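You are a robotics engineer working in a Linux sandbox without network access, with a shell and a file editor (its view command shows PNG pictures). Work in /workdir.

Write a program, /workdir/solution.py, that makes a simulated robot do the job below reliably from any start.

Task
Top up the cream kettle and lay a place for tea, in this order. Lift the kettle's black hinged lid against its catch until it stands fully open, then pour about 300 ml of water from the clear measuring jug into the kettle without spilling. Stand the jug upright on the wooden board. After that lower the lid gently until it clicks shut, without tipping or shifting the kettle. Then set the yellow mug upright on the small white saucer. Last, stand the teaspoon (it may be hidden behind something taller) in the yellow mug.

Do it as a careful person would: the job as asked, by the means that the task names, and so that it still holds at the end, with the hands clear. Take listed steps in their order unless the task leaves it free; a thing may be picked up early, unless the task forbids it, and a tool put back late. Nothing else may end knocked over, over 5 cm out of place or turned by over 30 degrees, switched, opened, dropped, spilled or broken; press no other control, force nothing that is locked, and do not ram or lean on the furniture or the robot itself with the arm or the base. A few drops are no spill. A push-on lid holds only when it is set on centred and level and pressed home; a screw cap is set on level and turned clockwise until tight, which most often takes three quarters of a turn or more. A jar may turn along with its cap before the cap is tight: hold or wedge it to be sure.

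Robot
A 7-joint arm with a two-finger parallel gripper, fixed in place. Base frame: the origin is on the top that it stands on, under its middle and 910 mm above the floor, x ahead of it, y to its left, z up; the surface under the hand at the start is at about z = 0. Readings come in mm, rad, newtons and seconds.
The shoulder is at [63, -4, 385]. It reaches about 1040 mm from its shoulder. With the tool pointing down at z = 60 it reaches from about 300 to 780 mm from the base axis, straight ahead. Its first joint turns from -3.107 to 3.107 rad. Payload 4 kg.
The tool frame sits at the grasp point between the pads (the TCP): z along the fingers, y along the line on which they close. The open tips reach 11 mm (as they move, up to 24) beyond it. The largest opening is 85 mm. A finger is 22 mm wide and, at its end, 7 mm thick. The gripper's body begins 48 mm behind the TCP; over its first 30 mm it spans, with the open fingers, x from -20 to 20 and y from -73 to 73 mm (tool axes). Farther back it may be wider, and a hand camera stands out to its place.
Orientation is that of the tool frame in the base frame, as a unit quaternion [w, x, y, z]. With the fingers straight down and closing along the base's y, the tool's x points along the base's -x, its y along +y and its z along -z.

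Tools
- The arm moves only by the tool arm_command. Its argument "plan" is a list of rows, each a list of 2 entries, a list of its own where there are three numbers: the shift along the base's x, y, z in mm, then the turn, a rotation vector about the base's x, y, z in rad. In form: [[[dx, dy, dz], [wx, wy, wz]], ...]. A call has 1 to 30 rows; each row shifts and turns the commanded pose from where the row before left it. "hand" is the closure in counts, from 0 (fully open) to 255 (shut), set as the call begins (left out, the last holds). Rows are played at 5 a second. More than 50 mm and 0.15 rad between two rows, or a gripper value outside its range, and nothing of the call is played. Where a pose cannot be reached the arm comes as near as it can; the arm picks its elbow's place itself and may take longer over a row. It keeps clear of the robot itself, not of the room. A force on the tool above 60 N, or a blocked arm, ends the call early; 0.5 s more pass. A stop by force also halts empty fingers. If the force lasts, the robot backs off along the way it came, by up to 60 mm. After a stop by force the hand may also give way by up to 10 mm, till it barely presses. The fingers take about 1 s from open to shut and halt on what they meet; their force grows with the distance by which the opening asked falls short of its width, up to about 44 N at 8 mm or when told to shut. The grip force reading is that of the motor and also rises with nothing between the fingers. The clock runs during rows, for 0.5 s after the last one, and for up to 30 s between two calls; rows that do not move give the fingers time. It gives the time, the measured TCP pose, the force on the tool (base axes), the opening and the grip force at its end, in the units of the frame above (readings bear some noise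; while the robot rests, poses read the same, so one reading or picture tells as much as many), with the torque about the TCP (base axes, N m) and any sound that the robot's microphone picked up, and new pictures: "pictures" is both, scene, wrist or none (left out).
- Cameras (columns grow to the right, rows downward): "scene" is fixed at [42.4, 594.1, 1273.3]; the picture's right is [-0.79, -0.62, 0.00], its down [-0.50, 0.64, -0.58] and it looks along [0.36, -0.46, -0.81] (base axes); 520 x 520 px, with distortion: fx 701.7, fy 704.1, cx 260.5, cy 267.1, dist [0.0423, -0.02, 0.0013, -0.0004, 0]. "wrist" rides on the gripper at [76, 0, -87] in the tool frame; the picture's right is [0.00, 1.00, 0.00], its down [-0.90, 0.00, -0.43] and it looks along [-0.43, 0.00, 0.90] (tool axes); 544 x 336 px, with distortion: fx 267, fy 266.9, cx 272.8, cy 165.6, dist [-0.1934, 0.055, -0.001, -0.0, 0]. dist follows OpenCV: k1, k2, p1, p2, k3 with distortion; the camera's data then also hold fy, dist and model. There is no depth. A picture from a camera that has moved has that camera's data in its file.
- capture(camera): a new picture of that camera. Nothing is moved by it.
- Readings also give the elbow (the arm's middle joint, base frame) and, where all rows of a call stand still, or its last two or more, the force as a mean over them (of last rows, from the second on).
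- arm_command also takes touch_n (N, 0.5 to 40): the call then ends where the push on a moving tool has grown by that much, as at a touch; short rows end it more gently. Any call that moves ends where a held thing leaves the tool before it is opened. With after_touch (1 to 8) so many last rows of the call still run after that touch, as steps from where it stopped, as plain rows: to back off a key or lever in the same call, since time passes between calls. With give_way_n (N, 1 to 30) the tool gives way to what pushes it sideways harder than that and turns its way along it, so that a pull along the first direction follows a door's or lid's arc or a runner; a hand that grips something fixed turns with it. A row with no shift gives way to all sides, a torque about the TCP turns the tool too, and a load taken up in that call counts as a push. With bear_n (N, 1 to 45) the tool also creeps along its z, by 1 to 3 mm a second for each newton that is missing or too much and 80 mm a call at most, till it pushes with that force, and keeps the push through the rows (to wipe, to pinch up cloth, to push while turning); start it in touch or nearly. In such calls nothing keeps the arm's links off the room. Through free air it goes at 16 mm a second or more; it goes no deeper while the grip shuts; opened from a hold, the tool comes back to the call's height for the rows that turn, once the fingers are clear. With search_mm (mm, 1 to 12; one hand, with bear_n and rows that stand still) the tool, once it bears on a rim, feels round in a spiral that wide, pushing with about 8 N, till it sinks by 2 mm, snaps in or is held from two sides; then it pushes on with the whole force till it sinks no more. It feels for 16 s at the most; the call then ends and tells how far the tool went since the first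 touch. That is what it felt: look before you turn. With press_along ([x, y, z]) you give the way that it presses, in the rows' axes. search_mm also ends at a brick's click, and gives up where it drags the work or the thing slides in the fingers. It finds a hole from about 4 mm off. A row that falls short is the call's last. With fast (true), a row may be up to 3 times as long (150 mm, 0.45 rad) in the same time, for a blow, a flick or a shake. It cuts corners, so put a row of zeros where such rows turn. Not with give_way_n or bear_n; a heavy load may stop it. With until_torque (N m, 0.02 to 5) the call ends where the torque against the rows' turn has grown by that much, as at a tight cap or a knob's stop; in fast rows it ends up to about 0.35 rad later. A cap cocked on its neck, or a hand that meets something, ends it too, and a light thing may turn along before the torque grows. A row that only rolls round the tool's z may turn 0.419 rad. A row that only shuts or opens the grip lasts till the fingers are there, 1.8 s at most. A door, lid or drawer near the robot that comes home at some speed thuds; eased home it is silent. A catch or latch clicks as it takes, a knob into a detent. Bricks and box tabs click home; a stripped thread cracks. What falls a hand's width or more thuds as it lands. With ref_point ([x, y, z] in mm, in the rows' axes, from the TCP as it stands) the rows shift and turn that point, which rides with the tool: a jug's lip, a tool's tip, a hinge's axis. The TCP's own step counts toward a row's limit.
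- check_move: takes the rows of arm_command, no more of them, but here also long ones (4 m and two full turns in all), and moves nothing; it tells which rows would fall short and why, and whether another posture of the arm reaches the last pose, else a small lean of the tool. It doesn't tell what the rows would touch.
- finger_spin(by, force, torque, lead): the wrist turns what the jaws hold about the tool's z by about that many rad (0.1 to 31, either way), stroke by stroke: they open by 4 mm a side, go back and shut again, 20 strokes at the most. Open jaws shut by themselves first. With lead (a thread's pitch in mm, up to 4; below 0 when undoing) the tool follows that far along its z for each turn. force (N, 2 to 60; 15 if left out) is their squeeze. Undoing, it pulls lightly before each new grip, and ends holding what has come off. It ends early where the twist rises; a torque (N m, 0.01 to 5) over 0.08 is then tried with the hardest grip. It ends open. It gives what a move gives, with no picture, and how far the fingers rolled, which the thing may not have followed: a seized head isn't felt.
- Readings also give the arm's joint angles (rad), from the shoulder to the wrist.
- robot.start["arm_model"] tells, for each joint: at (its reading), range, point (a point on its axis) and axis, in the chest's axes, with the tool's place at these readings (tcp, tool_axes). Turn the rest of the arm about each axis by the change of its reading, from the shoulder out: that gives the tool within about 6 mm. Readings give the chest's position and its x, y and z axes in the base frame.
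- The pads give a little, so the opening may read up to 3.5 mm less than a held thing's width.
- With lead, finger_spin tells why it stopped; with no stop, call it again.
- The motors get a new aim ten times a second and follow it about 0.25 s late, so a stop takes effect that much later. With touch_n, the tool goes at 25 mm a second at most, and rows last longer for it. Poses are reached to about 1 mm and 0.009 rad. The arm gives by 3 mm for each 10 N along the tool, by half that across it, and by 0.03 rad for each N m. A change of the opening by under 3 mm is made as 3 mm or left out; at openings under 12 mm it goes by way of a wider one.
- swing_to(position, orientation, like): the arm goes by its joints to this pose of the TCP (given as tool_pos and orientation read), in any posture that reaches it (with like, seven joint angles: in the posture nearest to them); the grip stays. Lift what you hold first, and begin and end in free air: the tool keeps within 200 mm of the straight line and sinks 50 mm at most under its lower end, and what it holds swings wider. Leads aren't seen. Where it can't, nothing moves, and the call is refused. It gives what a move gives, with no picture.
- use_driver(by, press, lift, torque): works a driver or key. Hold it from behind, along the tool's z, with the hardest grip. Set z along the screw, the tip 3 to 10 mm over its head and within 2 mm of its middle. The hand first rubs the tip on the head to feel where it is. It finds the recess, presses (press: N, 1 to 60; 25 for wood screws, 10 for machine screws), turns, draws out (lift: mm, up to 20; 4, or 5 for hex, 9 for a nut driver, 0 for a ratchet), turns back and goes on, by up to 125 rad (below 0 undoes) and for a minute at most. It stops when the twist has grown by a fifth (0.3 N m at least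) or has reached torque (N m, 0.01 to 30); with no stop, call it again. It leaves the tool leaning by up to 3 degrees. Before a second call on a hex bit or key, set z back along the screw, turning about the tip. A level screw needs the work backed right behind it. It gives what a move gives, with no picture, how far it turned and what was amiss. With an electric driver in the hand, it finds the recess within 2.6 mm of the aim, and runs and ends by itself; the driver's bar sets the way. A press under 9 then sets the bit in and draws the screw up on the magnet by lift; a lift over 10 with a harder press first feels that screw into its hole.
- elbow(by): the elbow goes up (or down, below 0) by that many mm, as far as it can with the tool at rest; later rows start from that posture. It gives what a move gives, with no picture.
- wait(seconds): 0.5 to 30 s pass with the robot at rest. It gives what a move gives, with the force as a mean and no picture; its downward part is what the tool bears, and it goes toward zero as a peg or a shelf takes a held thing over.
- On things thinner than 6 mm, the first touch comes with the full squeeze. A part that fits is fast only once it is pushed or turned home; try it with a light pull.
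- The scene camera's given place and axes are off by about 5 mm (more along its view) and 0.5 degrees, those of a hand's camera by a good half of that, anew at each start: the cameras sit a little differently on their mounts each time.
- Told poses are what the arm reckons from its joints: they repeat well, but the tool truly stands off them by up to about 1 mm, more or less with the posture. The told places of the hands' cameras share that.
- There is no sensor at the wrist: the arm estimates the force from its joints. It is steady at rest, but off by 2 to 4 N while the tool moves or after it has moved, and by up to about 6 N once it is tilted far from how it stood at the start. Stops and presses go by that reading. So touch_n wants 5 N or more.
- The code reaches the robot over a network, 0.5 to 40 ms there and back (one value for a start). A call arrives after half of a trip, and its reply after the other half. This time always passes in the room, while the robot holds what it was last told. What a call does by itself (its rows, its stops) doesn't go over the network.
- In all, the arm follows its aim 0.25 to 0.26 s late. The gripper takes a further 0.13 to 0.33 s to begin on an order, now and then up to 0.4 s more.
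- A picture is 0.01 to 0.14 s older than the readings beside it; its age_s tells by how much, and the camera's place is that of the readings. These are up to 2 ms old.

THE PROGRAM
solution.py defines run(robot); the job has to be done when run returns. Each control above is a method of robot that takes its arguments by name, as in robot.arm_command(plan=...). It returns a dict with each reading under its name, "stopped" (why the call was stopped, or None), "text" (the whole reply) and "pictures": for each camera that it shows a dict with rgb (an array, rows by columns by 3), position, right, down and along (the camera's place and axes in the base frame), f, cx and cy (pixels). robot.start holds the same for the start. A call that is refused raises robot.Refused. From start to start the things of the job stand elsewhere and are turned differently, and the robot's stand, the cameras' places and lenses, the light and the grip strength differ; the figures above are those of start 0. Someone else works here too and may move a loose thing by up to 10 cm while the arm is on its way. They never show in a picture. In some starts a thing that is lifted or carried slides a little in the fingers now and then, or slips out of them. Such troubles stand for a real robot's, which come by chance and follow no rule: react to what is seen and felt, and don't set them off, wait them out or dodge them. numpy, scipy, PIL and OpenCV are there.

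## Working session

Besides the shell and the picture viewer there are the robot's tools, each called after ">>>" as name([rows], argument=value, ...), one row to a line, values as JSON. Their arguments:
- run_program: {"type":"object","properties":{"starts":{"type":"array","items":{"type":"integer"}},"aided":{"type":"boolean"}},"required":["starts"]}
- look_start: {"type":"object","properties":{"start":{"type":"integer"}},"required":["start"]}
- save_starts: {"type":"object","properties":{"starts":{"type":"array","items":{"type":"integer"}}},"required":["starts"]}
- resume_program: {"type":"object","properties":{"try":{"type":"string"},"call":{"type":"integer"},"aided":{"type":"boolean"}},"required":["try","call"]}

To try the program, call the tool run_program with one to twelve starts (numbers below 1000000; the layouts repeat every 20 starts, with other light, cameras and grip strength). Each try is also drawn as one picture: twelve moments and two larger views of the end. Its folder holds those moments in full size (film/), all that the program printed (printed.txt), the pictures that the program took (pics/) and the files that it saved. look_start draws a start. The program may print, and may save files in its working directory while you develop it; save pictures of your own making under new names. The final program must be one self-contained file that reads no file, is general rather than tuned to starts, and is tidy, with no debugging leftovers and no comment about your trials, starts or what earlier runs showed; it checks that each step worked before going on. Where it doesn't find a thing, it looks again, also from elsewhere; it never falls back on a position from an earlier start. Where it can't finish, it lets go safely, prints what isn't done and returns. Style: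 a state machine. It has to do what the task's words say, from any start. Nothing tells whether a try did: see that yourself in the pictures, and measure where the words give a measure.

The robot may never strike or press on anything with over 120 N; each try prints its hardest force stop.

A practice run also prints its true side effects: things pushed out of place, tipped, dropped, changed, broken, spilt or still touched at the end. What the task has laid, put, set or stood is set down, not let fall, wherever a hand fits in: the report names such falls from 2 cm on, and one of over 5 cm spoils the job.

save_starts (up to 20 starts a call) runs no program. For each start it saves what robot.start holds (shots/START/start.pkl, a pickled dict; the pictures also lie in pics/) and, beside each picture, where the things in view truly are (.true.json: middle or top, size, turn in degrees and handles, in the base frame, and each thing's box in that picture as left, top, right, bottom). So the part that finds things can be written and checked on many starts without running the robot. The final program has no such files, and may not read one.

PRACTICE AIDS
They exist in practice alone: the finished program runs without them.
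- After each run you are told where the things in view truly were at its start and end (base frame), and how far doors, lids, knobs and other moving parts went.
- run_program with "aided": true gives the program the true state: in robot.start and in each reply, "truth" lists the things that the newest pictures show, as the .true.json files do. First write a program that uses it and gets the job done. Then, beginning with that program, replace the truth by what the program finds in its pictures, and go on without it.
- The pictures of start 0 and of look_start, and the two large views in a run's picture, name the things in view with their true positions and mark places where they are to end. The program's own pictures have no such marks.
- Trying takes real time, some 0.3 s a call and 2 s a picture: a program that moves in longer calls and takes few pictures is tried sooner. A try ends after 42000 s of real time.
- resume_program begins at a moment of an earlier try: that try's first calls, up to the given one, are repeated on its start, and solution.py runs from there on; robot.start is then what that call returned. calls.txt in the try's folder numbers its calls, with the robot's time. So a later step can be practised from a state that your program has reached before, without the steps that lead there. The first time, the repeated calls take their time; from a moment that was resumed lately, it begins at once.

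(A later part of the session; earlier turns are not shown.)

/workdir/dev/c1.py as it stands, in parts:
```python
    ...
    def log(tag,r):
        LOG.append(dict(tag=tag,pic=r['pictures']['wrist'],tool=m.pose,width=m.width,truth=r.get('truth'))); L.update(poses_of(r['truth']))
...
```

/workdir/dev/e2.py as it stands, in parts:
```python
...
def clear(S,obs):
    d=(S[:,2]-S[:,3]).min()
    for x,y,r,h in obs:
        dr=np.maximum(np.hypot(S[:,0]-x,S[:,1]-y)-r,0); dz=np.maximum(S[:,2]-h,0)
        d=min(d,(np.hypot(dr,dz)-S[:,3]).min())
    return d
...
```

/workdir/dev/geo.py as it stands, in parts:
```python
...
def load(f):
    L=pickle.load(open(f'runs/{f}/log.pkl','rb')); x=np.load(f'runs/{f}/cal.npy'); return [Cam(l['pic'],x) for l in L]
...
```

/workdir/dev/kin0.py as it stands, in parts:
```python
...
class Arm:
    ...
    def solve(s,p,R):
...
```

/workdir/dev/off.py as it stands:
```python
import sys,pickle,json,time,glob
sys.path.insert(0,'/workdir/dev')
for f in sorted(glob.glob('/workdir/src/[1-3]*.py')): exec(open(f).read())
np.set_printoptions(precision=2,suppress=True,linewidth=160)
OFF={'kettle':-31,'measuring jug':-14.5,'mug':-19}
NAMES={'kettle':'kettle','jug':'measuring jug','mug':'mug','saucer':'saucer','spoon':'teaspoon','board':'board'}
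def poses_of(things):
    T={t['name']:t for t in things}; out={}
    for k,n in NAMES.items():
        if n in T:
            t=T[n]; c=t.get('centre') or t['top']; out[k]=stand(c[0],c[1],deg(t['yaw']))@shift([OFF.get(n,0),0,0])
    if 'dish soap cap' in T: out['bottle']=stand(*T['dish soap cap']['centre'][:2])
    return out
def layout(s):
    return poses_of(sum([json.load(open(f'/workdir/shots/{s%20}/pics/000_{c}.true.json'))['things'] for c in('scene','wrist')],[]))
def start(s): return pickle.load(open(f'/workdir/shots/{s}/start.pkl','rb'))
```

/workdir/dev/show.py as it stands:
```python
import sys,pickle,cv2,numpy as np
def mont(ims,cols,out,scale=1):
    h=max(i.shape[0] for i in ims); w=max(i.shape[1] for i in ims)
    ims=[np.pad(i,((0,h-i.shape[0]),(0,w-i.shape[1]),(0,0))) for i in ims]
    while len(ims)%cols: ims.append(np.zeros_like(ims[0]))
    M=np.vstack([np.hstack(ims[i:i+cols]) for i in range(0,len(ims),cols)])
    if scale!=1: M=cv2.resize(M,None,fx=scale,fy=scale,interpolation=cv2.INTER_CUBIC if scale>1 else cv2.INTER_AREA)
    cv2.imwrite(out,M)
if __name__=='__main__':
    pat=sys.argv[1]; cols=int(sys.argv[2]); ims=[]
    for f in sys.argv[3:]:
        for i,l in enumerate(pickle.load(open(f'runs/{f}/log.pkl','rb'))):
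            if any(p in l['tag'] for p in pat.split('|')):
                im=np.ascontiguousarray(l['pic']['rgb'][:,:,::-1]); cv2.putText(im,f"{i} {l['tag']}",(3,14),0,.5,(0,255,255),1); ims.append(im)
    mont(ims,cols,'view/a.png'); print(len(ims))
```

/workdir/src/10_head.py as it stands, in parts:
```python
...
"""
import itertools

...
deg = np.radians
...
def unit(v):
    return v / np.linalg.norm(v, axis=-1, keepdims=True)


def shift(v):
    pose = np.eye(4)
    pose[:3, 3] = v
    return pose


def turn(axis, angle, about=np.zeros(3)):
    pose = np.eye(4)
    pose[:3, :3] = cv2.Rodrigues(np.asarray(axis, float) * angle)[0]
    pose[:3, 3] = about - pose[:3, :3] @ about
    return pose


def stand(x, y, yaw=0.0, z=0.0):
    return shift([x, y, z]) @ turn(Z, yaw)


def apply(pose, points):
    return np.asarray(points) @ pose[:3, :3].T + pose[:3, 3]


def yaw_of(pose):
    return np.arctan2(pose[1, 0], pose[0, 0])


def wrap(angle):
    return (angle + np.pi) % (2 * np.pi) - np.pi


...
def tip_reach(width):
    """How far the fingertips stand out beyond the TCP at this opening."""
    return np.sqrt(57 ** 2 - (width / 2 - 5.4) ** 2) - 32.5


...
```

View /workdir/view/a.png

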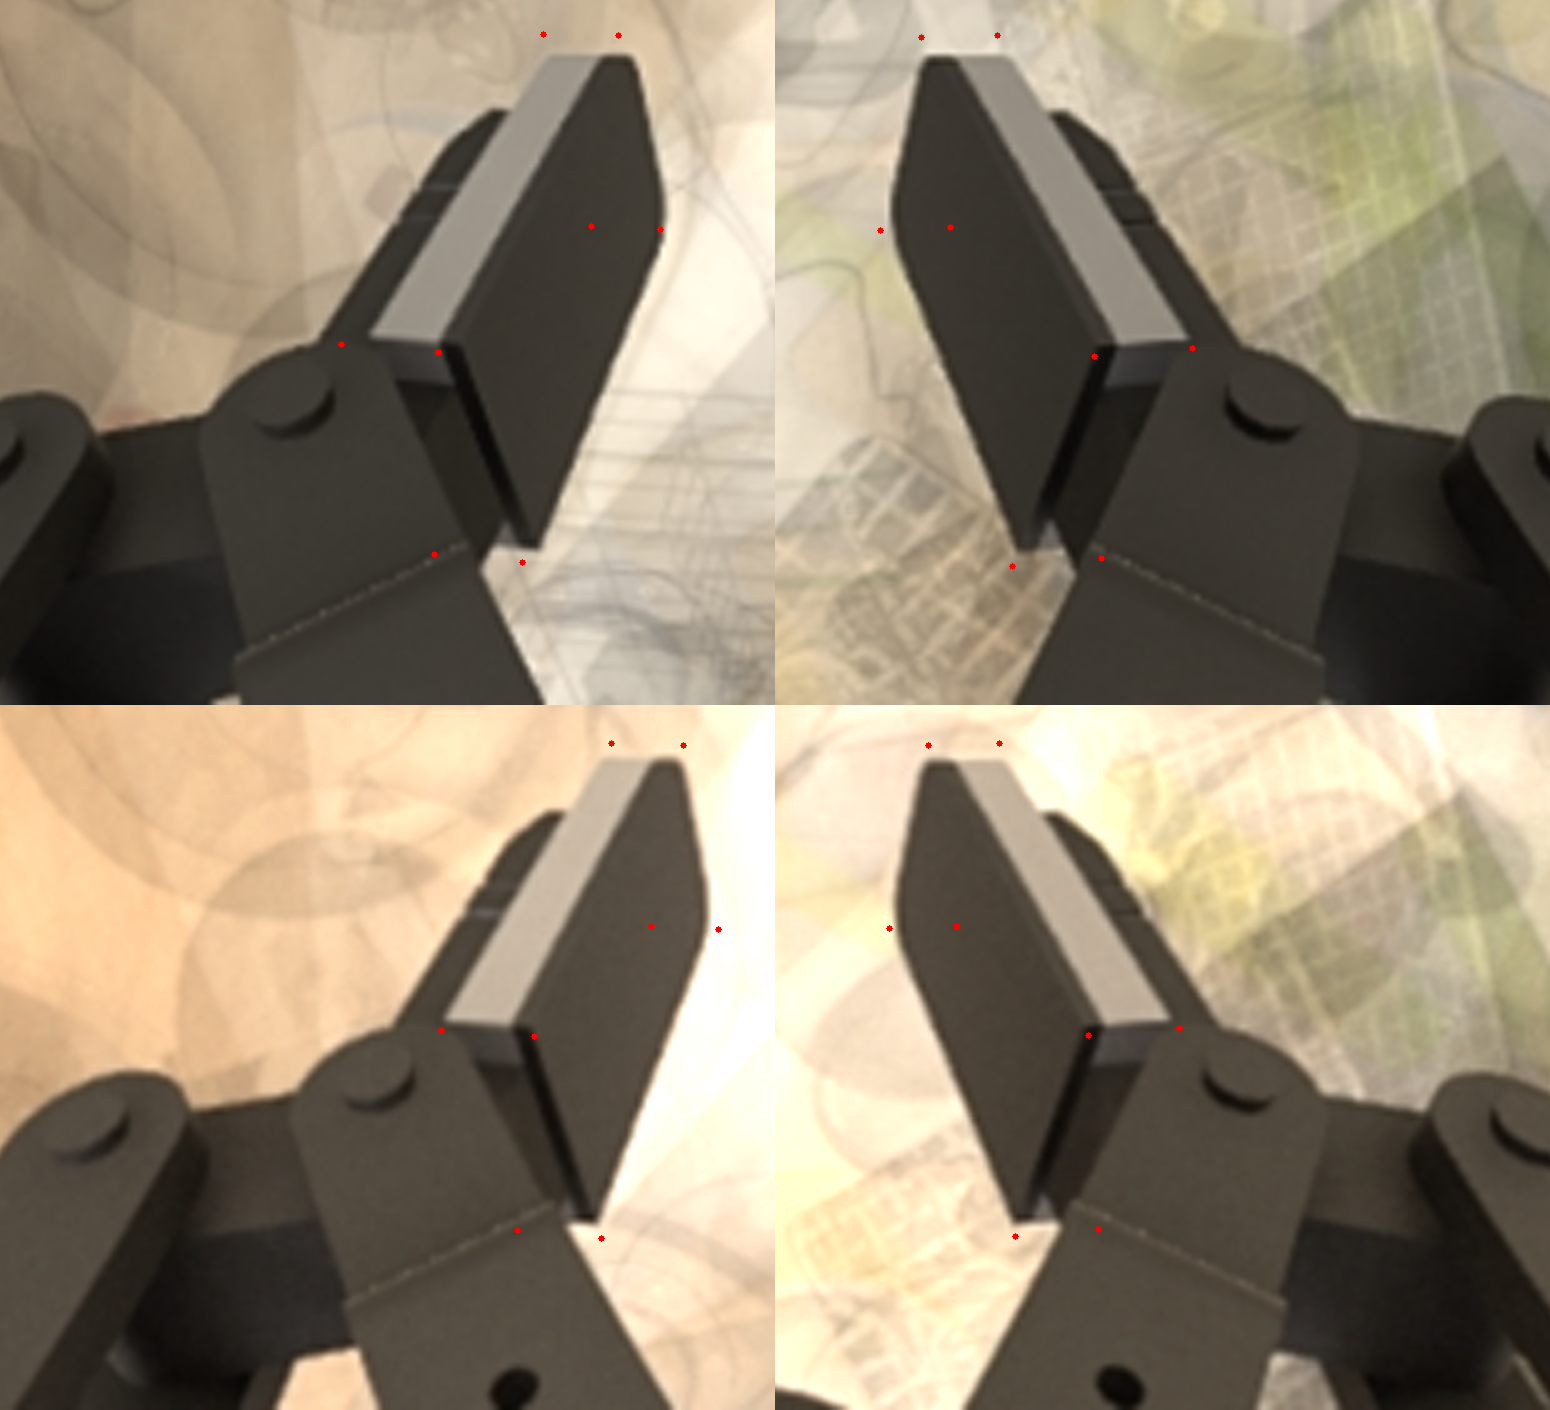

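```bash
cd /workdir && cat > dev/t.py <<'E'
exec(open('/workdir/dev/off.py').read())
def cam(p):
    c=shift(p['position']); c[:3,:3]=np.array([p['right'],p['down'],p['along']]).T; return c
for s in(0,4,7,9):
    L=pickle.load(open(f'runs/008_start{s}/log.pkl','rb'))
    M=np.array([np.linalg.inv(l['tool'])@cam(l['pic']) for l in L])
    print(s,M[:,:3,3].T, np.degrees(np.arctan2(-M[:,0,2],M[:,2,2])),sep='\n')
    p=L[3]['pic']; print({k:v for k,v in p.items() if k!='rgb'})
E
python3 dev/t.py
```

```text
0
[[ 75.9   76.39  76.31  75.59  76.07  76.49  76.52  75.74  76.07  76.56  76.43  76.23]
 [ -0.12   0.31   0.57   0.59   0.43   0.6    0.59   0.44   0.68   0.41   0.55  -0.01]
 [-86.   -86.1  -86.41 -86.75 -86.42 -86.15 -86.3  -86.7  -86.28 -86.   -86.2  -86.4 ]]
[25.54 25.39 25.45 25.45 25.47 25.5  25.53 25.48 25.47 25.49 25.42 25.44]
{'position': array([482.9, 473. , 591.6]), 'right': array([ 0.75, -0.66,  0.01]), 'down': array([-0.65, -0.74, -0.17]), 'along': array([ 0.12,  0.13, -0.98]), 'f': 267.0, 'cx': 272.8, 'cy': 165.6, 'fy': 266.9, 'dist': array([-0.19,  0.06, -0.  , -0.  ,  0.  ]), 'model': 'radial', 'age_s': 0.04}
4
[[ 75.8   76.68  76.89  76.83  76.69  76.78  76.08  76.74  76.87  76.6   76.65  76.58]
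 [  0.23  -0.5   -0.05   0.79   0.41  -0.39  -0.66  -0.24   0.29   0.1   -0.5   -0.45]
 [-86.2  -86.3  -85.94 -86.43 -86.06 -86.26 -86.34 -86.34 -86.37 -86.08 -86.2  -86.07]]
[25.52 25.38 25.51 25.56 25.52 25.34 25.46 25.44 25.45 25.5  25.41 25.52]
{'position': array([483.3, 473.8, 592.1]), 'right': array([ 0.74, -0.67, -0.  ]), 'down': array([-0.66, -0.73, -0.17]), 'along': array([ 0.12,  0.13, -0.98]), 'f': 267.0, 'cx': 272.8, 'cy': 165.6, 'fy': 266.9, 'dist': array([-0.19,  0.06, -0.  , -0.  ,  0.  ]), 'model': 'radial', 'age_s': 0.042}
7
[[ 76.2   76.13  76.35  76.57  76.77  76.4   75.81  76.14  76.26  76.21  75.95  76.27]
 [  0.8   -0.58  -0.47  -0.53  -0.23  -0.66  -0.52  -0.55  -0.41  -0.48  -0.14  -0.36]
 [-86.4  -86.67 -86.35 -86.25 -86.23 -86.24 -86.69 -86.47 -86.48 -86.44 -86.51 -86.59]]
[25.54 25.43 25.49 25.45 25.46 25.44 25.52 25.5  25.35 25.35 25.36 25.44]
{'position': array([481.5, 475.8, 591.3]), 'right': array([ 0.75, -0.67,  0.  ]), 'down': array([-0.65, -0.74, -0.18]), 'along': array([ 0.12,  0.13, -0.98]), 'f': 267.0, 'cx': 272.8, 'cy': 165.6, 'fy': 266.9, 'dist': array([-0.19,  0.06, -0.  , -0.  ,  0.  ]), 'model': 'radial', 'age_s': 0.024}
9
[[ 75.83  76.2   76.36  76.55  76.65  76.15  75.86  76.51  76.5   76.32  76.67  76.52]
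 [  0.13  -0.57  -0.21  -0.08  -0.01  -0.65  -0.71   0.13  -0.04  -0.71  -0.66  -0.54]
 [-86.35 -86.27 -86.07 -85.84 -86.24 -86.42 -86.56 -86.02 -86.38 -86.36 -86.51 -86.18]]
[25.38 25.48 25.52 25.56 25.46 25.48 25.54 25.45 25.42 25.47 25.41 25.53]
{'position': array([480.7, 475. , 591.3]), 'right': array([ 0.75, -0.66,  0.  ]), 'down': array([-0.65, -0.74, -0.17]), 'along': array([ 0.11,  0.13, -0.99]), 'f': 267.0, 'cx': 272.8, 'cy': 165.6, 'fy': 266.9, 'dist': array([-0.19,  0.06, -0.  , -0.  ,  0.  ]), 'model': 'radial', 'age_s': 0.089}
```

```bash
cd /workdir && cat dev/ba.py | head -60; for s in 0 4; do timeout 250 python3 dev/ba.py 008_start$s | tail -3; done
```

```text
import sys,pickle,cv2,numpy as np
from scipy.optimize import least_squares
from scipy.spatial.transform import Rotation as Rot
np.set_printoptions(precision=3,suppress=True,linewidth=150)
def K(p): return np.array([[p['f'],0,p['cx']],[0,p['fy'],p['cy']],[0,0,1]])
def camR(p):
    return Rot.from_matrix(np.array([p['right'],p['down'],p['along']]).T).as_matrix()
def und(p,uv,d=(0,0,0,0)):
    k=K(p); k[0,0]*=1+d[0]; k[1,1]*=1+d[0]; k[0,2]+=d[1]; k[1,2]+=d[2]; dist=np.array(p['dist'],float); dist[0]+=d[3]
    x=cv2.undistortPointsIter(np.array(uv,float).reshape(-1,1,2),k,dist,None,None,(3,30,1e-9)).reshape(-1,2)
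    return np.c_[x,np.ones(len(x))]
def matches(pics):
    sift=cv2.SIFT_create(contrastThreshold=.015); F=[]
    for p in pics:
        g=cv2.cvtColor(p['rgb'],cv2.COLOR_RGB2GRAY); m=np.full(g.shape,255,np.uint8); m[195:,:200]=0; m[195:,345:]=0; m[315:]=0
        g2=cv2.resize(g,None,fx=2,fy=2,interpolation=cv2.INTER_CUBIC)
        k,d=sift.detectAndCompute(g2,cv2.resize(m,None,fx=2,fy=2)); F.append(((np.array([x.pt for x in k])-.25+.5)/2-.5,d))
    M=[]
    for i in range(len(pics)):
        for j in range(i):
            mm=[a for a,b in cv2.BFMatcher().knnMatch(F[i][1],F[j][1],k=2) if a.distance<.75*b.distance]
            if len(mm)>8: M.append((i,j,F[i][0][[m.queryIdx for m in mm]],F[j][0][[m.trainIdx for m in mm]]))
    return M
def res(x,pics,M,full=False):
    out=[];X=[]; dR=Rot.from_rotvec(x[3:6]/100).as_matrix(); d=x[6:10]*[.01,1,1,.01] if len(x)>6 else (0,0,0,0)
    for i,j,a,b in M:
        Ri,Rj=camR(pics[i]),camR(pics[j]); oi=pics[i]['position']+Ri@x[:3]; oj=pics[j]['position']+Rj@x[:3]
        u=und(pics[i],a,d)@(Ri@dR).T; v=und(pics[j],b,d)@(Rj@dR).T
        u/=np.linalg.norm(u,axis=1)[:,None]; v/=np.linalg.norm(v,axis=1)[:,None]
        n=np.cross(u,v); nn=np.linalg.norm(n,axis=1); w=oj-oi
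        s=np.sum(np.cross(w,v)*n,1)/nn**2; t=np.sum(np.cross(w,u)*n,1)/nn**2
        out.append((n@w)/nn/np.hypot(s,t)*267); X.append(np.c_[oi+u*s[:,None],s,t])
    return (out,X) if full else np.concatenate(out)
def calib(pics,intr=False,verbose=True):
    M=matches(pics); x=np.zeros(6)
    for th in(8,3,1.5):
        r,X=res(x,pics,M,True); M2=[]
        for (i,j,a,b),e,P in zip(M,r,X):
            k=(abs(e)<th)&(P[:,3]>100)&(P[:,4]>100)&(P[:,2]>-930)&(P[:,2]<250)
            if k.sum()>4: M2.append((i,j,a[k],b[k]))
        s=least_squares(res,x,args=(pics,M2),loss='soft_l1',f_scale=.4); x=s.x
    sd=np.sqrt(np.diag(np.linalg.inv(s.jac.T@s.jac)))*.4
    if verbose: print(len(s.fun),np.median(abs(s.fun)),x,sd)
    if intr:
        s=least_squares(res,np.r_[x,0,0,0,0],args=(pics,M2),loss='soft_l1',f_scale=.4); print(np.median(abs(s.fun)),s.x,np.sqrt(np.diag(np.linalg.inv(s.jac.T@s.jac)))*.4)
    Z=np.concatenate(res(x,pics,M2,True)[1])[:,2]
    if verbose: print('z',np.histogram(Z,np.arange(-6,20,2))[0],np.median(Z[Z<-800]))
    return x
if __name__=='__main__':
    for f in sys.argv[1:]:
        L=pickle.load(open(f'runs/{f}/log.pkl','rb')); pics=[l['pic'] for l in L if l['pic']['rgb'].shape[1]==544]
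        print(f,{k:v for k,v in pics[0].items() if k in('f','fy','cx','cy','dist')})
        x=calib(pics,True); np.save(f'runs/{f}/cal.npy',x)
958 0.21657368803733504 [ 0.471  1.421 -0.299 -0.227 -0.035 -0.047] [0.162 0.18  0.42  0.031 0.024 0.024]
0.20732848554892852 [ 0.173  1.387 -1.059 -0.137 -0.221 -0.039  0.157 -0.671 -0.25  -0.041] [0.211 0.207 0.752 0.111 0.084 0.025 0.106 0.295 0.324 0.056]
z [ 13  17  30 110 144  53  33  12  17  11  30  39] -907.3052914439977
701 0.2702017925674767 [-1.731  0.749 -3.273  0.55  -0.533 -0.112] [0.243 0.341 0.664 0.049 0.034 0.035]
0.26437707092358026 [-2.209  0.949 -4.737  0.594 -0.816 -0.123  0.262 -1.006 -0.022 -0.036] [0.331 0.399 0.991 0.132 0.138 0.035 0.135 0.461 0.408 0.079]
z [24 65 82 46 24 21 14 11 17 23 17 10] -910.4126650487403
```

```bash
cd /workdir && cat > src/35_sight.py <<'E'
# ---------------------------------------------------------------- seeing

class Outline:
    """Edges in space, as probes: each a point, a point along the edge and a point outside it.

    The shade tells how the inside of an edge differs from its outside.
    """

    def __init__(self, probes, shades):
        self.probes, self.shades = np.asarray(probes, float), np.asarray(shades)

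    def __add__(self, other):
        return Outline(np.r_[self.probes, other.probes], np.r_[self.shades, other.shades])

    def at(self, pose):
        return Outline(apply(pose, self.probes), self.shades)

    def mirrored(self):
        return self + self.at(np.diag([1.0, -1, 1, 1]))


DARKER, LIGHTER, WARMER, BLUER = range(4)


def edge(corners, shade, count, up=Z):
    """An edge through the corners; seen from where up points, its inside is on the left."""
    corners = np.asarray(corners, float)
    way = np.r_[0, np.cumsum(np.linalg.norm(np.diff(corners, axis=0), axis=1))]
    marks = (np.arange(count)[:, None] + [0.25, 0.5, 0.75]) * way[-1] / count
    points = np.stack([np.interp(marks, way, axis) for axis in corners.T], -1)
    point, along = points[:, 1], unit(points[:, 2] - points[:, 0])
    return Outline(np.stack([point, point + along, point + np.cross(along, up)], 1), [shade] * count)


def ring(radius, z, first=0, last=360):
    """Corners of a level circle, or of its arc between two angles in degrees."""
    angles = deg(np.linspace(first, last, 97))
    return np.c_[radius * np.cos(angles), radius * np.sin(angles), np.full(97, z)]


def nudge(change):
    """The pose for a shift (mm) and a small turn (degrees), six numbers."""
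    return shift(change[:3]) @ turn(deg(change[3:6]), 1)


class View:
    """A picture of the hand's camera, with the part that the gripper hides left out."""

    def __init__(self, picture, width):
        self.picture = picture
        self.told = shift(picture["position"])
        self.told[:3, :3] = Rotation.from_matrix(np.c_[picture["right"], picture["down"], picture["along"]]).as_matrix()
        self.width = width
        logs = np.log(picture["rgb"].astype(np.float32) + 12)
        light = cv2.GaussianBlur(logs.mean(2), (0, 0), 0.6)
        warm = cv2.GaussianBlur(logs[..., 0] - logs[..., 2], (0, 0), 0.8)
        self.fields = np.array([-light, light, warm, -warm])
        self.camera = self.tool = self.clear = None

    def seat(self, mount, correction):
        """Place the camera by its mount on the hand and the correction to that, and mask the gripper."""
        self.camera, self.tool = self.told @ correction, self.told @ np.linalg.inv(mount)
        self.clear = np.zeros(self.fields.shape[1:], np.uint8)
        self.clear[3:-3, 3:-3] = 1
        inner, tip = self.width / 2 - 1.5, tip_reach(self.width) + 1.5
        pad = [(x, y, z) for x in (-12, 12) for y, z in ((inner, tip), (inner + 11, tip), (inner, tip - 41),
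                                                       (inner + 20, tip - 41), (inner + 17, tip - 14))]
        links = [(x, y, z) for x in (-15, 21) for y, z in ((inner + 5, tip - 41), (inner + 25, tip - 36),
                                                         (8, -58), (80, -58))]
        palm = [(x, y, -55) for x in (0, 30) for y in (-40, 40)]
        for part, side in itertools.product((pad, links, palm), (1, -1)):
            pixels = self.project(apply(self.tool, np.multiply(part, [1, side, 1])))
            cv2.fillConvexPoly(self.clear, cv2.convexHull(pixels.astype(np.int32)), 0)
        return self

    def project(self, points):
        picture, (k1, k2, p1, p2, k3) = self.picture, self.picture["dist"]
        local = (points - self.camera[:3, 3]) @ self.camera[:3, :3]
        x, y = np.moveaxis(np.clip(local[..., :2] / np.maximum(local[..., 2:], 1e-3), -3, 3), -1, 0)
        r = x * x + y * y
        bend = 1 + r * (k1 + r * (k2 + r * k3))
        return np.stack([picture["f"] * (x * bend + 2 * p1 * x * y + p2 * (r + 2 * x * x)) + picture["cx"],
                         picture["fy"] * (y * bend + p1 * (r + 2 * y * y) + 2 * p2 * x * y) + picture["cy"]], -1)

    def shows(self, pixels):
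        return ndimage.map_coordinates(self.clear, np.moveaxis(pixels, -1, 0)[::-1], order=0) > 0

    def edges(self, outline, reach):
        """For each probe: its pixel and outward normal, how far off the best edge lies, and its contrast."""
        pixel, along, outside = np.moveaxis(self.project(outline.probes), 1, 0)
        normal = unit((along - pixel)[:, ::-1] * [1, -1] + 1e-9)
        normal *= np.where(np.sum(normal * (outside - pixel), 1) < 0, -1, 1)[:, None]
        steps = np.arange(-reach - 1.25, reach + 1.3, 0.25)
        spots = pixel[:, None] + steps[:, None] * normal[:, None]
        sideways = normal[:, None, ::-1] * [1, -1]
        layer = np.repeat(outline.shades[:, None], len(steps), 1)
        profile = sum(ndimage.map_coordinates(self.fields, [layer, *np.moveaxis(spots + k * sideways, -1, 0)[::-1]],
                                              order=1, mode="nearest") for k in (-1, 0, 1)) / 3
        drop = ndimage.gaussian_filter1d(profile[:, :-8] - profile[:, 8:], 1.5, axis=1, mode="nearest")
        steps, row = steps[4:-4], np.arange(len(pixel))
        peaks = np.where((drop[:, 1:-1] > drop[:, :-2]) & (drop[:, 1:-1] >= drop[:, 2:]), drop[:, 1:-1], 0)
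        best = np.argmax(peaks * np.exp(-(steps[1:-1] / reach) ** 2), 1)
        before, peak, after = (drop[row, best + k] for k in range(3))
        offset = steps[best + 1] + 0.125 * np.clip((after - before) / (2 * peak - before - after + 1e-9), -1, 1)
        contrast = np.where(self.shows(pixel), np.maximum(peaks[row, best], 0), np.nan)
        return pixel, normal, offset, contrast


def fit(view, shape, spread, reaches=(5, 3, 2, 2), faint=0.04):
    """Lay an outline on the picture's edges. shape gives it for some numbers, which may stray by spread from zero.

    Gives the numbers and the share of the visible probes that then lie on an edge.
    """
    spread = np.asarray(spread, float)
    numbers = np.zeros(len(spread))
    for reach in reaches:
        pixel, normal, offset, contrast = view.edges(shape(numbers), reach)
        slopes = np.array([np.sum((view.project(shape(numbers + step).probes[:, 0]) - pixel) * normal, 1) / 0.01
                           for step in np.diag(0.01 * spread)]).T
        trust = np.nan_to_num(contrast ** 2 / (contrast ** 2 + faint ** 2))
        change = np.zeros(len(spread))
        for slack in np.geomspace(reach, 0.5, 5):
            weight = trust / (1 + ((offset - slopes @ change) / slack) ** 2) ** 2
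            change = np.linalg.solve((slopes.T * weight) @ slopes + np.eye(len(spread)),
                                     (slopes.T * weight) @ offset - numbers / spread)
        numbers = numbers + change * spread
    _, _, offset, contrast = view.edges(shape(numbers), 2.5)
    visible = max(np.isfinite(contrast).sum(), 0.3 * len(contrast))
    return numbers, np.sum((np.abs(offset) < 1.5) & (contrast > faint)) / visible
E
cat > dev/t.py <<'E'
exec(open('/workdir/dev/off.py').read())
from show import mont
NOM=shift([76.3,0,-86.3]); a=deg(25.46); NOM[:3,:3]=np.c_[[0,1,0],[-np.cos(a),0,-np.sin(a)],[-np.sin(a),0,np.cos(a)]]
def fingers(d):
    a,zt,zb,y0,y1,y2=d
    return (edge([(a-2,y0,zt),(-a+3,y0,zt)],DARKER,8,up=-Y)+edge([(-a,y0,zt-3),(-a,y0,zb+2)],DARKER,12,up=-Y)
        +edge([(a,y1,zb+2),(a,y1,zt-2)],LIGHTER,12,up=X).at(np.eye(4))+edge([(a,y2,zt-10),(a,y2,zb+2)],LIGHTER,10,up=X)+edge([(a,y2-1,zb),(a,y1+1,zb)],LIGHTER,4,up=X)).mirrored()
d=np.array([10.5,10,-26,42.5,43.7,48.5])
F=fingers(d); print((F.probes[:,2]-F.probes[:,0])[[0,8,20,32,42]])
E
python3 dev/t.py
```

```text
[[ 0.  0.  1.]
 [-1.  0.  0.]
 [ 0.  1.  0.]
 [ 0. -1.  0.]
 [ 0.  0.  1.]]
```

```bash
cd /workdir && cat > dev/cal.py <<'E'
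exec(open('/workdir/dev/off.py').read())
from show import mont
NOM=shift([76.3,0,-86.3]); a=deg(25.46); NOM[:3,:3]=np.c_[[0,1,0],[-np.cos(a),0,-np.sin(a)],[-np.sin(a),0,np.cos(a)]]
def fingers(d):
    a,zt,zb,y0,y1,y2,b=d
    return (edge([(a-2,y0,zt),(-a+3,y0,zt)],DARKER,8,up=-Y)+edge([(-a,y0,zt-3),(-a,y0,zb+2)],DARKER,12,up=-Y)
        +edge([(b,y1,zb+2),(b,y1,zt-2)],LIGHTER,12,up=-X)+edge([(b,y2,zt-10),(b,y2,zb+2)],LIGHTER,10,up=-X)+edge([(b,y2-1,zb),(b,y1+1,zb)],LIGHTER,4,up=-X)).mirrored()
d=np.array([10.5,10,-26,42.5,43.7,48.5,10.5])
V=[]
for s in range(10):
    L=pickle.load(open(f'runs/008_start{s}/log.pkl','rb')); vs=[View(l['pic'],85) for l in L[:6]]
    v=vs[0]; v.fields=np.mean([w.fields for w in vs],0); v.camera=np.eye(4); v.clear=np.ones((336,544),np.uint8); V.append(v)
SP=[1.5,1.5,3,.3,.3,.3]
for it in range(6):
    Xs=[];A=[];b=[]
    for v in V:
        x,q=fit(v,lambda n:fingers(d).at(np.linalg.inv(NOM@nudge(n))),SP,(12,8,5,3,2,2),.1); Xs.append(np.r_[x,q])
    # joint GN on dims + mounts
    rows=[];rhs=[]
    for i,(v,x) in enumerate(zip(V,Xs)):
        f=lambda dd,n:fingers(dd).at(np.linalg.inv(NOM@nudge(n)))
        p,nrm,off,c=v.edges(f(d,x[:6]),3); w=(c>.1)/(1+(off/.7)**2)/.3
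        J=np.zeros((len(p),7+60))
        for k in range(7): J[:,k]=np.sum((v.project(f(d+.01*np.eye(7)[k],x[:6]).probes[:,0])-p)*nrm,1)/.01
        for k in range(6): J[:,7+6*i+k]=np.sum((v.project(f(d,x[:6]+.01*np.eye(6)[k]).probes[:,0])-p)*nrm,1)/.01
        rows.append(J*w[:,None]); rhs.append(off*w)
        P=np.zeros((6,67)); P[:,7+6*i:13+6*i]=np.diag(1/np.array(SP)); rows.append(P); rhs.append(-x[:6]/SP)
    P=np.zeros((7,67)); P[:,:7]=np.diag([.01,.01,.01,100,.01,.01,.01]); rows.append(P); rhs.append(np.zeros(7))
    u=np.linalg.lstsq(np.vstack(rows),np.concatenate(rhs),rcond=None)[0]; d=d+u[:7]; print(d,np.std(np.concatenate(rhs))*.3)
print(np.array(Xs),np.mean(Xs,0))
E
python3 dev/cal.py; for s in 1 2 3 5 6 7 8 9; do timeout 250 python3 dev/ba.py 008_start$s | tail -3 | head -1; done
```

```text
[  9.51  10.49 -27.34  42.5   43.22  48.32  12.85] 0.19137577946771114
[  9.73  10.61 -26.65  42.5   43.78  49.    11.96] 0.13430742155449582
[  9.75  10.62 -26.53  42.5   43.86  49.11  11.84] 0.12437031160514954
[  9.74  10.62 -26.52  42.5   43.86  49.12  11.84] 0.12450868388042016
[  9.74  10.63 -26.51  42.5   43.87  49.12  11.83] 0.1248136700142897
[  9.74  10.63 -26.5   42.5   43.87  49.13  11.83] 0.12473330619044558
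[[-0.01  0.68  1.96 -0.07  0.01 -0.07  0.98]
 [ 0.78 -1.37  1.7   0.03  0.1   0.03  0.99]
 [-1.47 -2.04  1.46  0.09 -0.05 -0.03  0.99]
 [-1.33 -0.82  0.93  0.01 -0.04  0.02  0.98]
 [-1.8   0.29 -4.31  0.05 -0.21 -0.04  0.98]
 [-1.06 -0.8  -4.64 -0.   -0.05  0.2   0.98]
 [ 1.62  1.46  5.36 -0.07  0.19  0.15  0.98]
 [ 1.36  1.64 -4.06 -0.15  0.16 -0.06  0.99]
 [ 0.61  2.12  0.85 -0.12 -0.07 -0.29  0.98]
 [ 0.19 -0.95  0.82  0.09  0.08  0.08  0.98]] [-0.11  0.02  0.01 -0.01  0.01  0.    0.98]
799 0.2631321343272452 [ 0.707 -1.127  3.023 -0.311  0.14   0.184] [0.211 0.261 0.546 0.039 0.023 0.03 ]
1194 0.20412446956409186 [-2.437 -1.476  1.35   0.026  0.439 -0.294] [0.161 0.232 0.351 0.04  0.024 0.02 ]
743 0.3084223929627043 [-2.169 -0.54   1.254 -0.206  0.219 -0.128] [0.191 0.286 0.602 0.045 0.027 0.028]
1308 0.18461823565856017 [-0.432 -0.6   -5.773 -0.258 -0.359  0.563] [0.13  0.164 0.452 0.026 0.014 0.018]
908 0.1802301295545256 [ 2.367  1.998  6.129 -0.12   0.055  0.395] [0.223 0.222 0.493 0.034 0.03  0.028]
1049 0.1886782892074056 [ 1.646  2.108 -4.59  -0.371  0.322 -0.209] [0.145 0.201 0.433 0.033 0.022 0.021]
858 0.24213201565225784 [ 0.468  2.663  0.165 -0.425 -0.143 -0.507] [0.23  0.292 0.649 0.042 0.033 0.024]
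557 0.33150354118152575 [ 0.383 -1.09   1.413 -0.407  0.303  0.251] [0.227 0.311 0.703 0.043 0.025 0.039]
```

```bash
cd /workdir && cat > src/36_shapes.py <<'E'
# The edges of the open fingers' pads in the tool frame, by which the camera's place on the hand is checked.
PADS = (edge([(8, 42.5, 10.6), (-7, 42.5, 10.6)], DARKER, 8, -Y)
        + edge([(-9.7, 42.5, 8), (-9.7, 42.5, -24)], DARKER, 12, -Y)
        + edge([(11.8, 43.9, -24), (11.8, 43.9, 8)], LIGHTER, 12, -X)
        + edge([(11.8, 49.1, 0), (11.8, 49.1, -24)], LIGHTER, 10, -X)
        + edge([(11.8, 48, -26.5), (11.8, 45, -26.5)], LIGHTER, 4, -X)).mirrored()
E
cat > dev/data.py <<'E'
exec(open('/workdir/dev/off.py').read())
from show import mont
import copy
def calib(vs,tools):
    mount=np.mean([np.linalg.inv(t)@v.told for v,t in zip(vs,tools)],0)
    v=copy.copy(vs[0]); v.fields=np.mean([w.fields for w in vs],0); v.camera=np.eye(4); v.clear=np.ones((336,544),np.uint8)
    x,q=fit(v,lambda n:PADS.at(np.linalg.inv(mount@nudge(n))),[1.5,1.5,3,.3,.3,.3],(12,8,5,3,2,2),.1)
    return mount,nudge(x)
def load(run):
    L=pickle.load(open(f'/workdir/runs/{run}/log.pkl','rb'))
    for l in L: l['view']=View(l['pic'],l['width'])
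    S=[l for l in L if l['tag'] in('start','survey')]
    mount,cor=calib([l['view'] for l in S],[l['tool'] for l in S])
    for l in L: l['view'].seat(mount,cor); l['poses']=poses_of(l['truth']) if l.get('truth') else {}
    return L
def rect(v,P,z,xr,yr,res=.25):
    x,y=np.meshgrid(np.arange(*xr,res),np.arange(yr[1],yr[0],-res)); uv=v.project(apply(P,np.stack([x,y,0*x+z],-1))).astype(np.float32)
    return cv2.remap(np.ascontiguousarray(v.picture['rgb'][:,:,::-1]),uv[...,0],uv[...,1],cv2.INTER_CUBIC)
def grid(im,xr,yr,res=.25,g=10):
    im=np.ascontiguousarray(im.astype(np.uint8))
    for a in range(-200,200,g):
        for b in range(-200,200,g): cv2.circle(im,(int((a-xr[0])/res),int((yr[1]-b)/res)),1,(0,0,255) if a%50 and b%50 else (0,255,0),-1)
        if a%20==0: cv2.putText(im,str(a),(int((a-xr[0])/res)-10,12),0,.4,(255,0,0),1); cv2.putText(im,str(a),(2,int((yr[1]-a)/res)+4),0,.4,(255,0,0),1)
    return im
def draw(v,outlines,k=2,box=None):
    im=cv2.resize(np.ascontiguousarray(v.picture['rgb'][:,:,::-1]),None,fx=k,fy=k,interpolation=cv2.INTER_CUBIC)
    for o in outlines:
        for p in v.project(o.probes[:,0]): cv2.circle(im,tuple((((p+.5)*k-.5)*8).astype(int)),8,(0,0,255),-1,cv2.LINE_AA,3)
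    return im
E
cat > dev/t.py <<'E'
exec(open('/workdir/dev/data.py').read())
D=[load(f'008_start{s}') for s in range(10)]; pickle.dump(0,open('/tmp/x','wb'))
ims=[]
for n,z,xr,yr in(('kettle',196,(-90,145),(-70,70)),('jug',145,(-85,110),(-70,70)),('mug',95,(-50,85),(-45,45)),('spoon',8,(-80,80),(-25,25))):
    im=np.mean([rect(l['view'],l['poses'][n],z,xr,yr) for L in D for l in L if l['tag']==n],0)
    ims.append(grid(255*(im/255)**.7,xr,yr))
mont(ims,2,'view/a.png')
v=D[0][2]['view']; im=v.picture['rgb'][:,:,::-1].copy(); im[v.clear==0,2]=160; cv2.imwrite('view/b.png',im)
E
python3 dev/t.py
```

```text
(no output)
```

View /workdir/view/a.png

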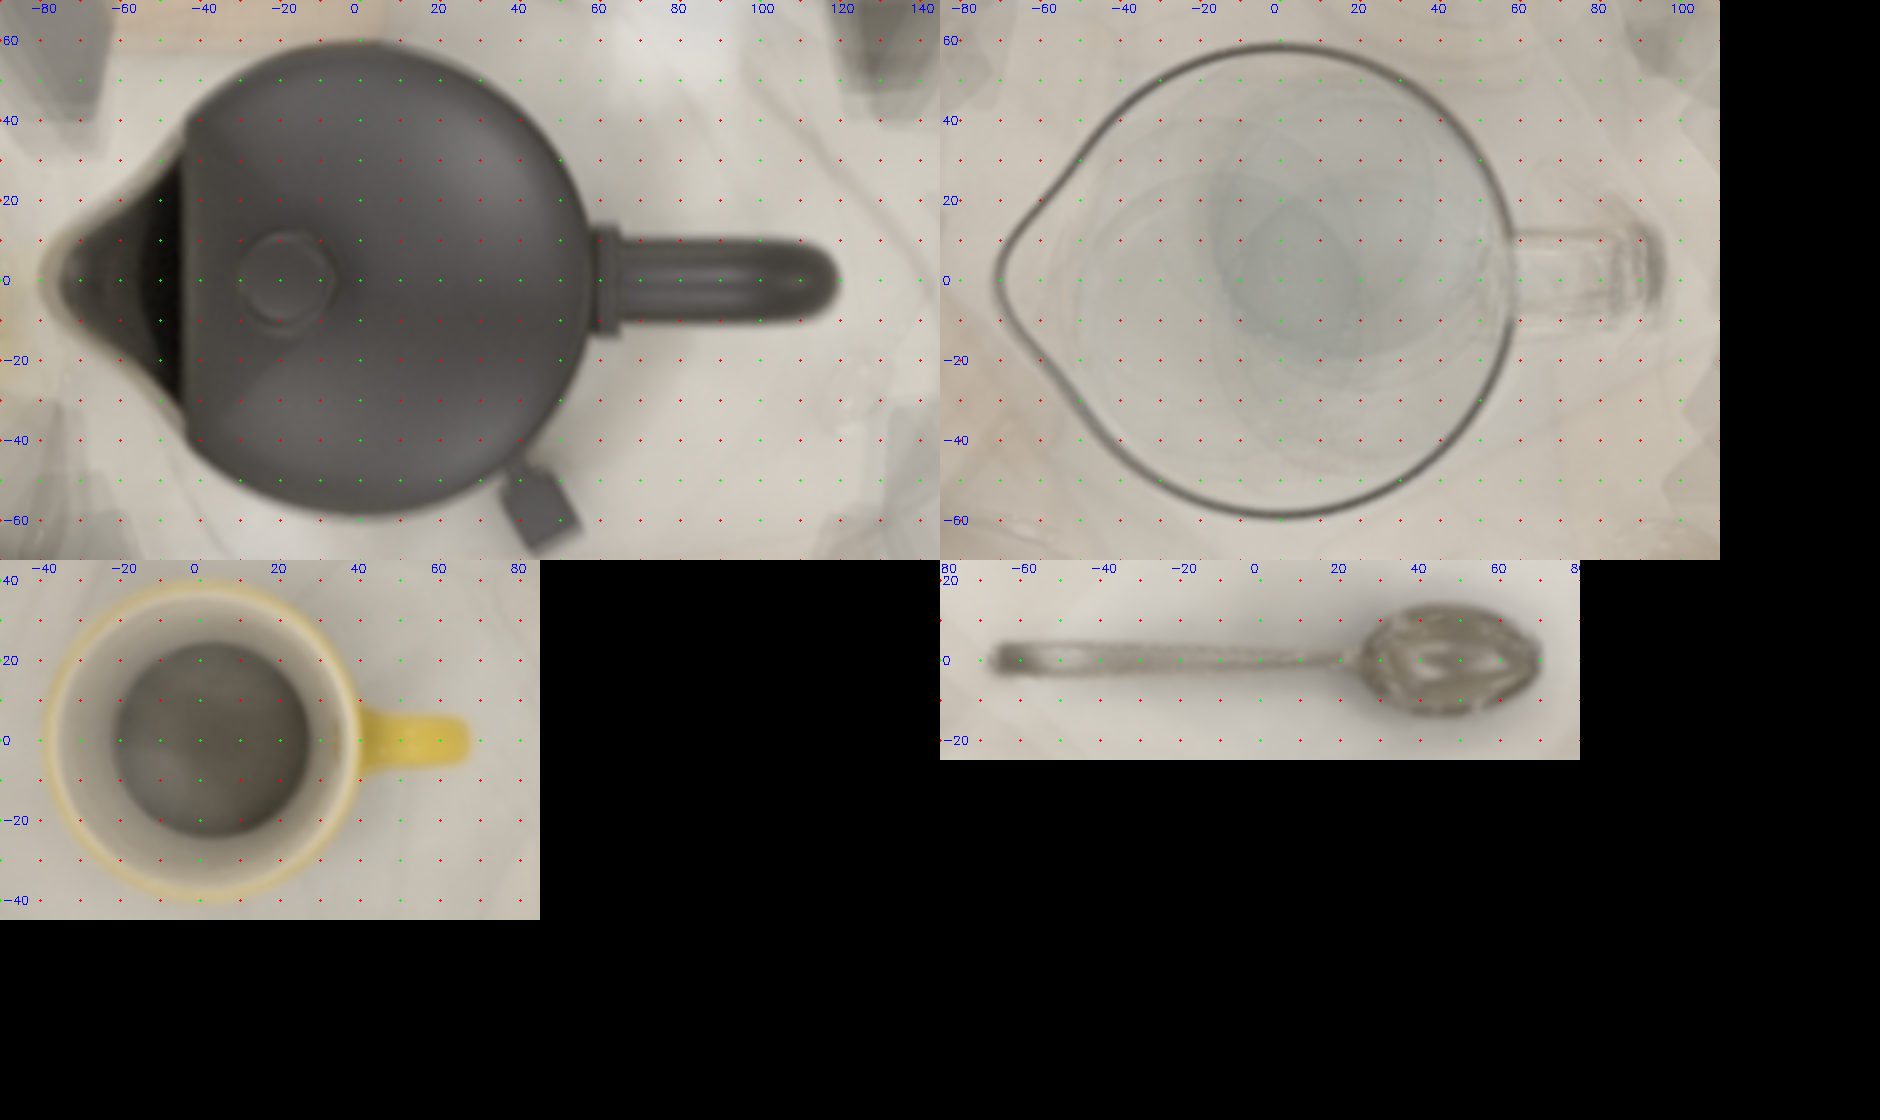

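View /workdir/view/b.png

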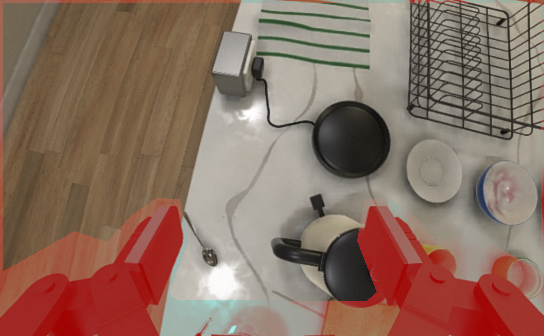

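```bash
cd /workdir && cat >> src/35_sight.py <<'E'


def search(views, thing, centre, span, cell):
    """The likeliest poses of a thing standing within span of centre, best first, each with its score up to 1."""
    probes, shades = thing.outline.probes, thing.outline.shades
    border = int(np.hypot(*probes[:, 0, :2].T).max() / cell) + 2
    size = 2 * int(span / cell) + 1
    marks = (np.arange(size + 2 * border) - border - size // 2) * cell
    ground = np.stack(np.meshgrid(centre[0] + marks, centre[1] + marks, [0.0]), -1)[:, :, 0]
    layers = list(zip(shades, np.round(probes[:, 0, 2] / 12)))
    slopes = {}
    for layer in set(layers):
        height = np.mean([probe[0, 2] for probe, own in zip(probes, layers) if own == layer])
        total, seen = np.zeros((2, *ground.shape[:2]), np.float32), np.zeros(ground.shape[:2], np.float32)
        for view in views:
            pixels = view.project(ground + height * Z).astype(np.float32)
            field = cv2.GaussianBlur(cv2.remap(view.fields[layer[0]], pixels, None, cv2.INTER_LINEAR), (0, 0), 0.6)
            clear = cv2.erode(cv2.remap(view.clear, pixels, None, cv2.INTER_NEAREST), np.ones((3, 3)))
            slope = np.array(np.gradient(field)[::-1]) * 2
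            total -= clear * slope / np.sqrt(np.sum(slope ** 2, 0) + thing.faint ** 2)
            seen += clear
        slopes[layer] = total / (seen + 0.15 * len(views))
    best, yaws = np.full((size, size), -np.inf, np.float32), np.zeros((size, size))
    for yaw in deg(np.arange(0, thing.period, thing.yaw_step)):
        score = np.zeros((size, size), np.float32)
        for (point, _, outside), layer in zip(apply(turn(Z, yaw), probes), layers):
            i, j = np.round(point[1::-1] / cell).astype(int) + border
            for slope, share in zip(slopes[layer], outside - point):
                score = cv2.scaleAdd(slope[i:i + size, j:j + size], share / len(probes), score)
        yaws[score > best] = yaw
        best = np.maximum(best, score)
    peaks = np.argwhere(best == ndimage.maximum_filter(best, int(60 / cell)))
    peaks = sorted(peaks.tolist(), key=lambda peak: -best[tuple(peak)])[:4]
    return [(stand(*ground[i + border, j + border, :2], yaws[i, j]), best[i, j]) for i, j in peaks]
E
cat >> src/36_shapes.py <<'E'


@dataclass
class Thing:
    """What a thing looks like from above, and the upright posts (x, y, radius, height) that cover it."""
    outline: Outline
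    faint: float
    posts: list
    yaw_step: float = 10
    period: float = 360


def level_edge(corners, z, shade, count):
    return edge([(x, y, z) for x, y in corners], shade, count)


def dark_line(corners, count):
    middle = edge(corners, DARKER, count).probes
    out = middle[:, 2:] - middle[:, :1]
    return Outline(middle + 1.3 * out, [DARKER] * count) + Outline(middle - 1.3 * out, [LIGHTER] * count)


LID = edge(ring(59, 196, 15, 133), DARKER, 24).mirrored()
KETTLE_HANDLE = level_edge([(114, 10.8), (70, 10.8)], 183, DARKER, 12).mirrored()
KETTLE_SPOUT = level_edge([(-47, 32), (-60, 19), (-72, 8)], 196, DARKER, 5).mirrored()
JUG_RIM = dark_line(np.r_[ring(58.7, 145, 12, 125), [(x, y, 145) for x, y in (
    (-40, 42.5), (-50, 30.5), (-60, 18.5), (-67, 9.5), (-70.3, 3.5), (-71, 0))]], 32).mirrored()
MUG_RIM = edge(ring(36.3, 95), BLUER, 36) + edge(ring(39.5, 93, 20, 340), WARMER, 24)
SPOON_HANDLE = edge([(20, 2.4, 13), (0, 2.6, 10), (-30, 3.5, 4.5), (-64, 4.2, 1.5)], DARKER, 14).mirrored()
SPOON_BOWL = edge(ring(1, 13, -150, 150) * [23, 14.2, 1] + [47.5, 0, 0], DARKER, 24)

THINGS = {
    "kettle": Thing(LID + KETTLE_HANDLE + KETTLE_SPOUT, 0.3, [
        (0, 0, 60, 208), (-13, 0, 13, 227), (0, 0, 78, 90), (-62, 0, 18, 197), (85, 0, 12, 190), (105, 0, 12, 190),
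        (128, 0, 12, 170), (55, -97, 20, 30)]),
    "jug": Thing(JUG_RIM, 0.06, [(0, 0, 60, 146), (-58, 0, 14, 146), (88, 0, 14, 140)], yaw_step=15),
    "board": Thing(level_edge([(119.5, -70), (119.5, 70)], 14, WARMER, 10) + level_edge([(-119.5, 70), (-119.5, -70)], 14, WARMER, 10)
                   + level_edge([(108, 81), (-108, 81)], 14, WARMER, 14).mirrored(), 0.2, [], yaw_step=3, period=180),
    "mug": Thing(MUG_RIM + level_edge([(70, 6.6), (46, 7.2)], 74, WARMER, 6).mirrored(), 0.15,
                 [(0, 0, 40, 95), (62, 0, 16, 85)]),
    "saucer": Thing(edge(ring(75, 18), LIGHTER, 64), 0.04, [], period=1),
    "spoon": Thing(SPOON_HANDLE + SPOON_BOWL, 0.2, [], yaw_step=4),
}
E
sed -i 's/^import itertools$/import itertools\nfrom dataclasses import dataclass/' src/10_head.py
cat > dev/p1.py <<'E'
exec(open('/workdir/dev/data.py').read())
for s in range(10):
    L=load(f'008_start{s}'); T=layout(s); V=[l['view'] for l in L[:6]]; out=[]; t0=time.time()
    for n,th in THINGS.items():
        c=search(V,th,(600,100),700,3); e=[np.hypot(*(p-T[n])[:2,3]) for p,_ in c]; i=int(np.argmin(e))
        other=max(sc for (p,sc),d in zip(c,e) if d>30)
        out.append(f"{n} {'' if i==0 and e[0]<15 else '!!'}{c[i][1]:.2f}/{other:.2f} e{e[i]:.0f} y{np.degrees(wrap(yaw_of(c[i][0])-yaw_of(T[n]))):.0f}")
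    print(s,' | '.join(out),round(time.time()-t0,1))
E
python3 dev/p1.py
```

```text
0 kettle 0.58/0.21 e1 y0 | jug 0.32/0.12 e2 y4 | board 0.29/0.27 e14 y0 | mug 0.19/0.11 e0 y-5 | saucer 0.68/0.37 e2 y84 | spoon 0.65/0.52 e2 y-1 2.3
1 kettle 0.47/0.19 e3 y-5 | jug 0.24/0.13 e2 y-6 | board !!0.28/0.26 e16 y0 | mug 0.20/0.12 e1 y-3 | saucer 0.65/0.37 e2 y0 | spoon 0.57/0.46 e2 y-2 2.5
2 kettle 0.45/0.21 e3 y2 | jug 0.40/0.13 e2 y1 | board 0.28/0.26 e12 y2 | mug 0.17/0.11 e4 y0 | saucer 0.68/0.37 e3 y0 | spoon 0.51/0.40 e2 y1 2.4
3 kettle 0.50/0.22 e3 y-1 | jug 0.26/0.12 e2 y7 | board 0.28/0.26 e12 y0 | mug 0.21/0.13 e1 y-1 | saucer 0.63/0.39 e1 y0 | spoon 0.57/0.45 e3 y0 2.3
4 kettle 0.53/0.24 e4 y0 | jug 0.34/0.13 e1 y-2 | board !!0.29/0.27 e15 y-1 | mug 0.24/0.11 e3 y-7 | saucer 0.55/0.41 e2 y0 | spoon 0.58/0.48 e6 y0 2.3
5 kettle 0.51/0.25 e2 y0 | jug 0.29/0.15 e3 y-2 | board !!0.29/0.27 e17 y0 | mug 0.19/0.12 e1 y9 | saucer 0.56/0.36 e6 y0 | spoon 0.57/0.37 e1 y1 2.3
6 kettle 0.48/0.21 e1 y-2 | jug 0.30/0.14 e1 y0 | board 0.26/0.25 e11 y2 | mug 0.20/0.12 e2 y-6 | saucer 0.67/0.36 e3 y0 | spoon 0.44/0.41 e2 y1 2.4
7 kettle 0.55/0.24 e2 y0 | jug 0.28/0.11 e1 y-43 | board 0.28/0.26 e12 y0 | mug 0.19/0.12 e2 y-6 | saucer 0.70/0.48 e2 y0 | spoon !!0.51/0.52 e0 y0 2.2
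8 kettle 0.44/0.23 e2 y-6 | jug 0.30/0.13 e1 y-1 | board 0.30/0.27 e13 y-1 | mug 0.14/0.10 e2 y4 | saucer 0.59/0.36 e4 y93 | spoon 0.56/0.40 e3 y-2 2.2
9 kettle 0.52/0.22 e2 y0 | jug 0.21/0.12 e3 y1 | board !!0.27/0.24 e16 y-179 | mug 0.12/0.10 e2 y7 | saucer 0.58/0.35 e4 y-98 | spoon 0.48/0.42 e6 y-1 2.2
```

```bash
cd /workdir && cat > dev/t.py <<'E'
exec(open('/workdir/dev/data.py').read())
D=[load(f'008_start{s}') for s in range(10)]
print([t for l in D[1] for t in l['truth'] if t['name']=='wooden board'][0])
xr,yr=(-160,160),(-120,120)
im=np.mean([rect(l['view'],l['poses']['board'],14,xr,yr,.5) for L in D for l in L if l['tag']=='board'],0)
ims=[grid(255*(im/255)**.7,xr,yr,.5)]
for s in(7,9):
    V=[l['view'] for l in D[s][:6]]; T=layout(s)
    ims.append(np.vstack([np.hstack([rect(v,T[n],z,(-80,80),(-80,80),1.5) for v in V]) for n,z in(('mug',95),('jug',145),('spoon',8),('kettle',196))]))
mont(ims,3,'view/a.png')
E
python3 dev/t.py
```

```text
{'name': 'wooden board', 'centre': [430.0, -80.0, 7.0], 'size': [260.0, 180.0, 14.0], 'yaw': 0.0, 'tilt': 0, 'foot_top_z': [0.0, 14.0]}
```

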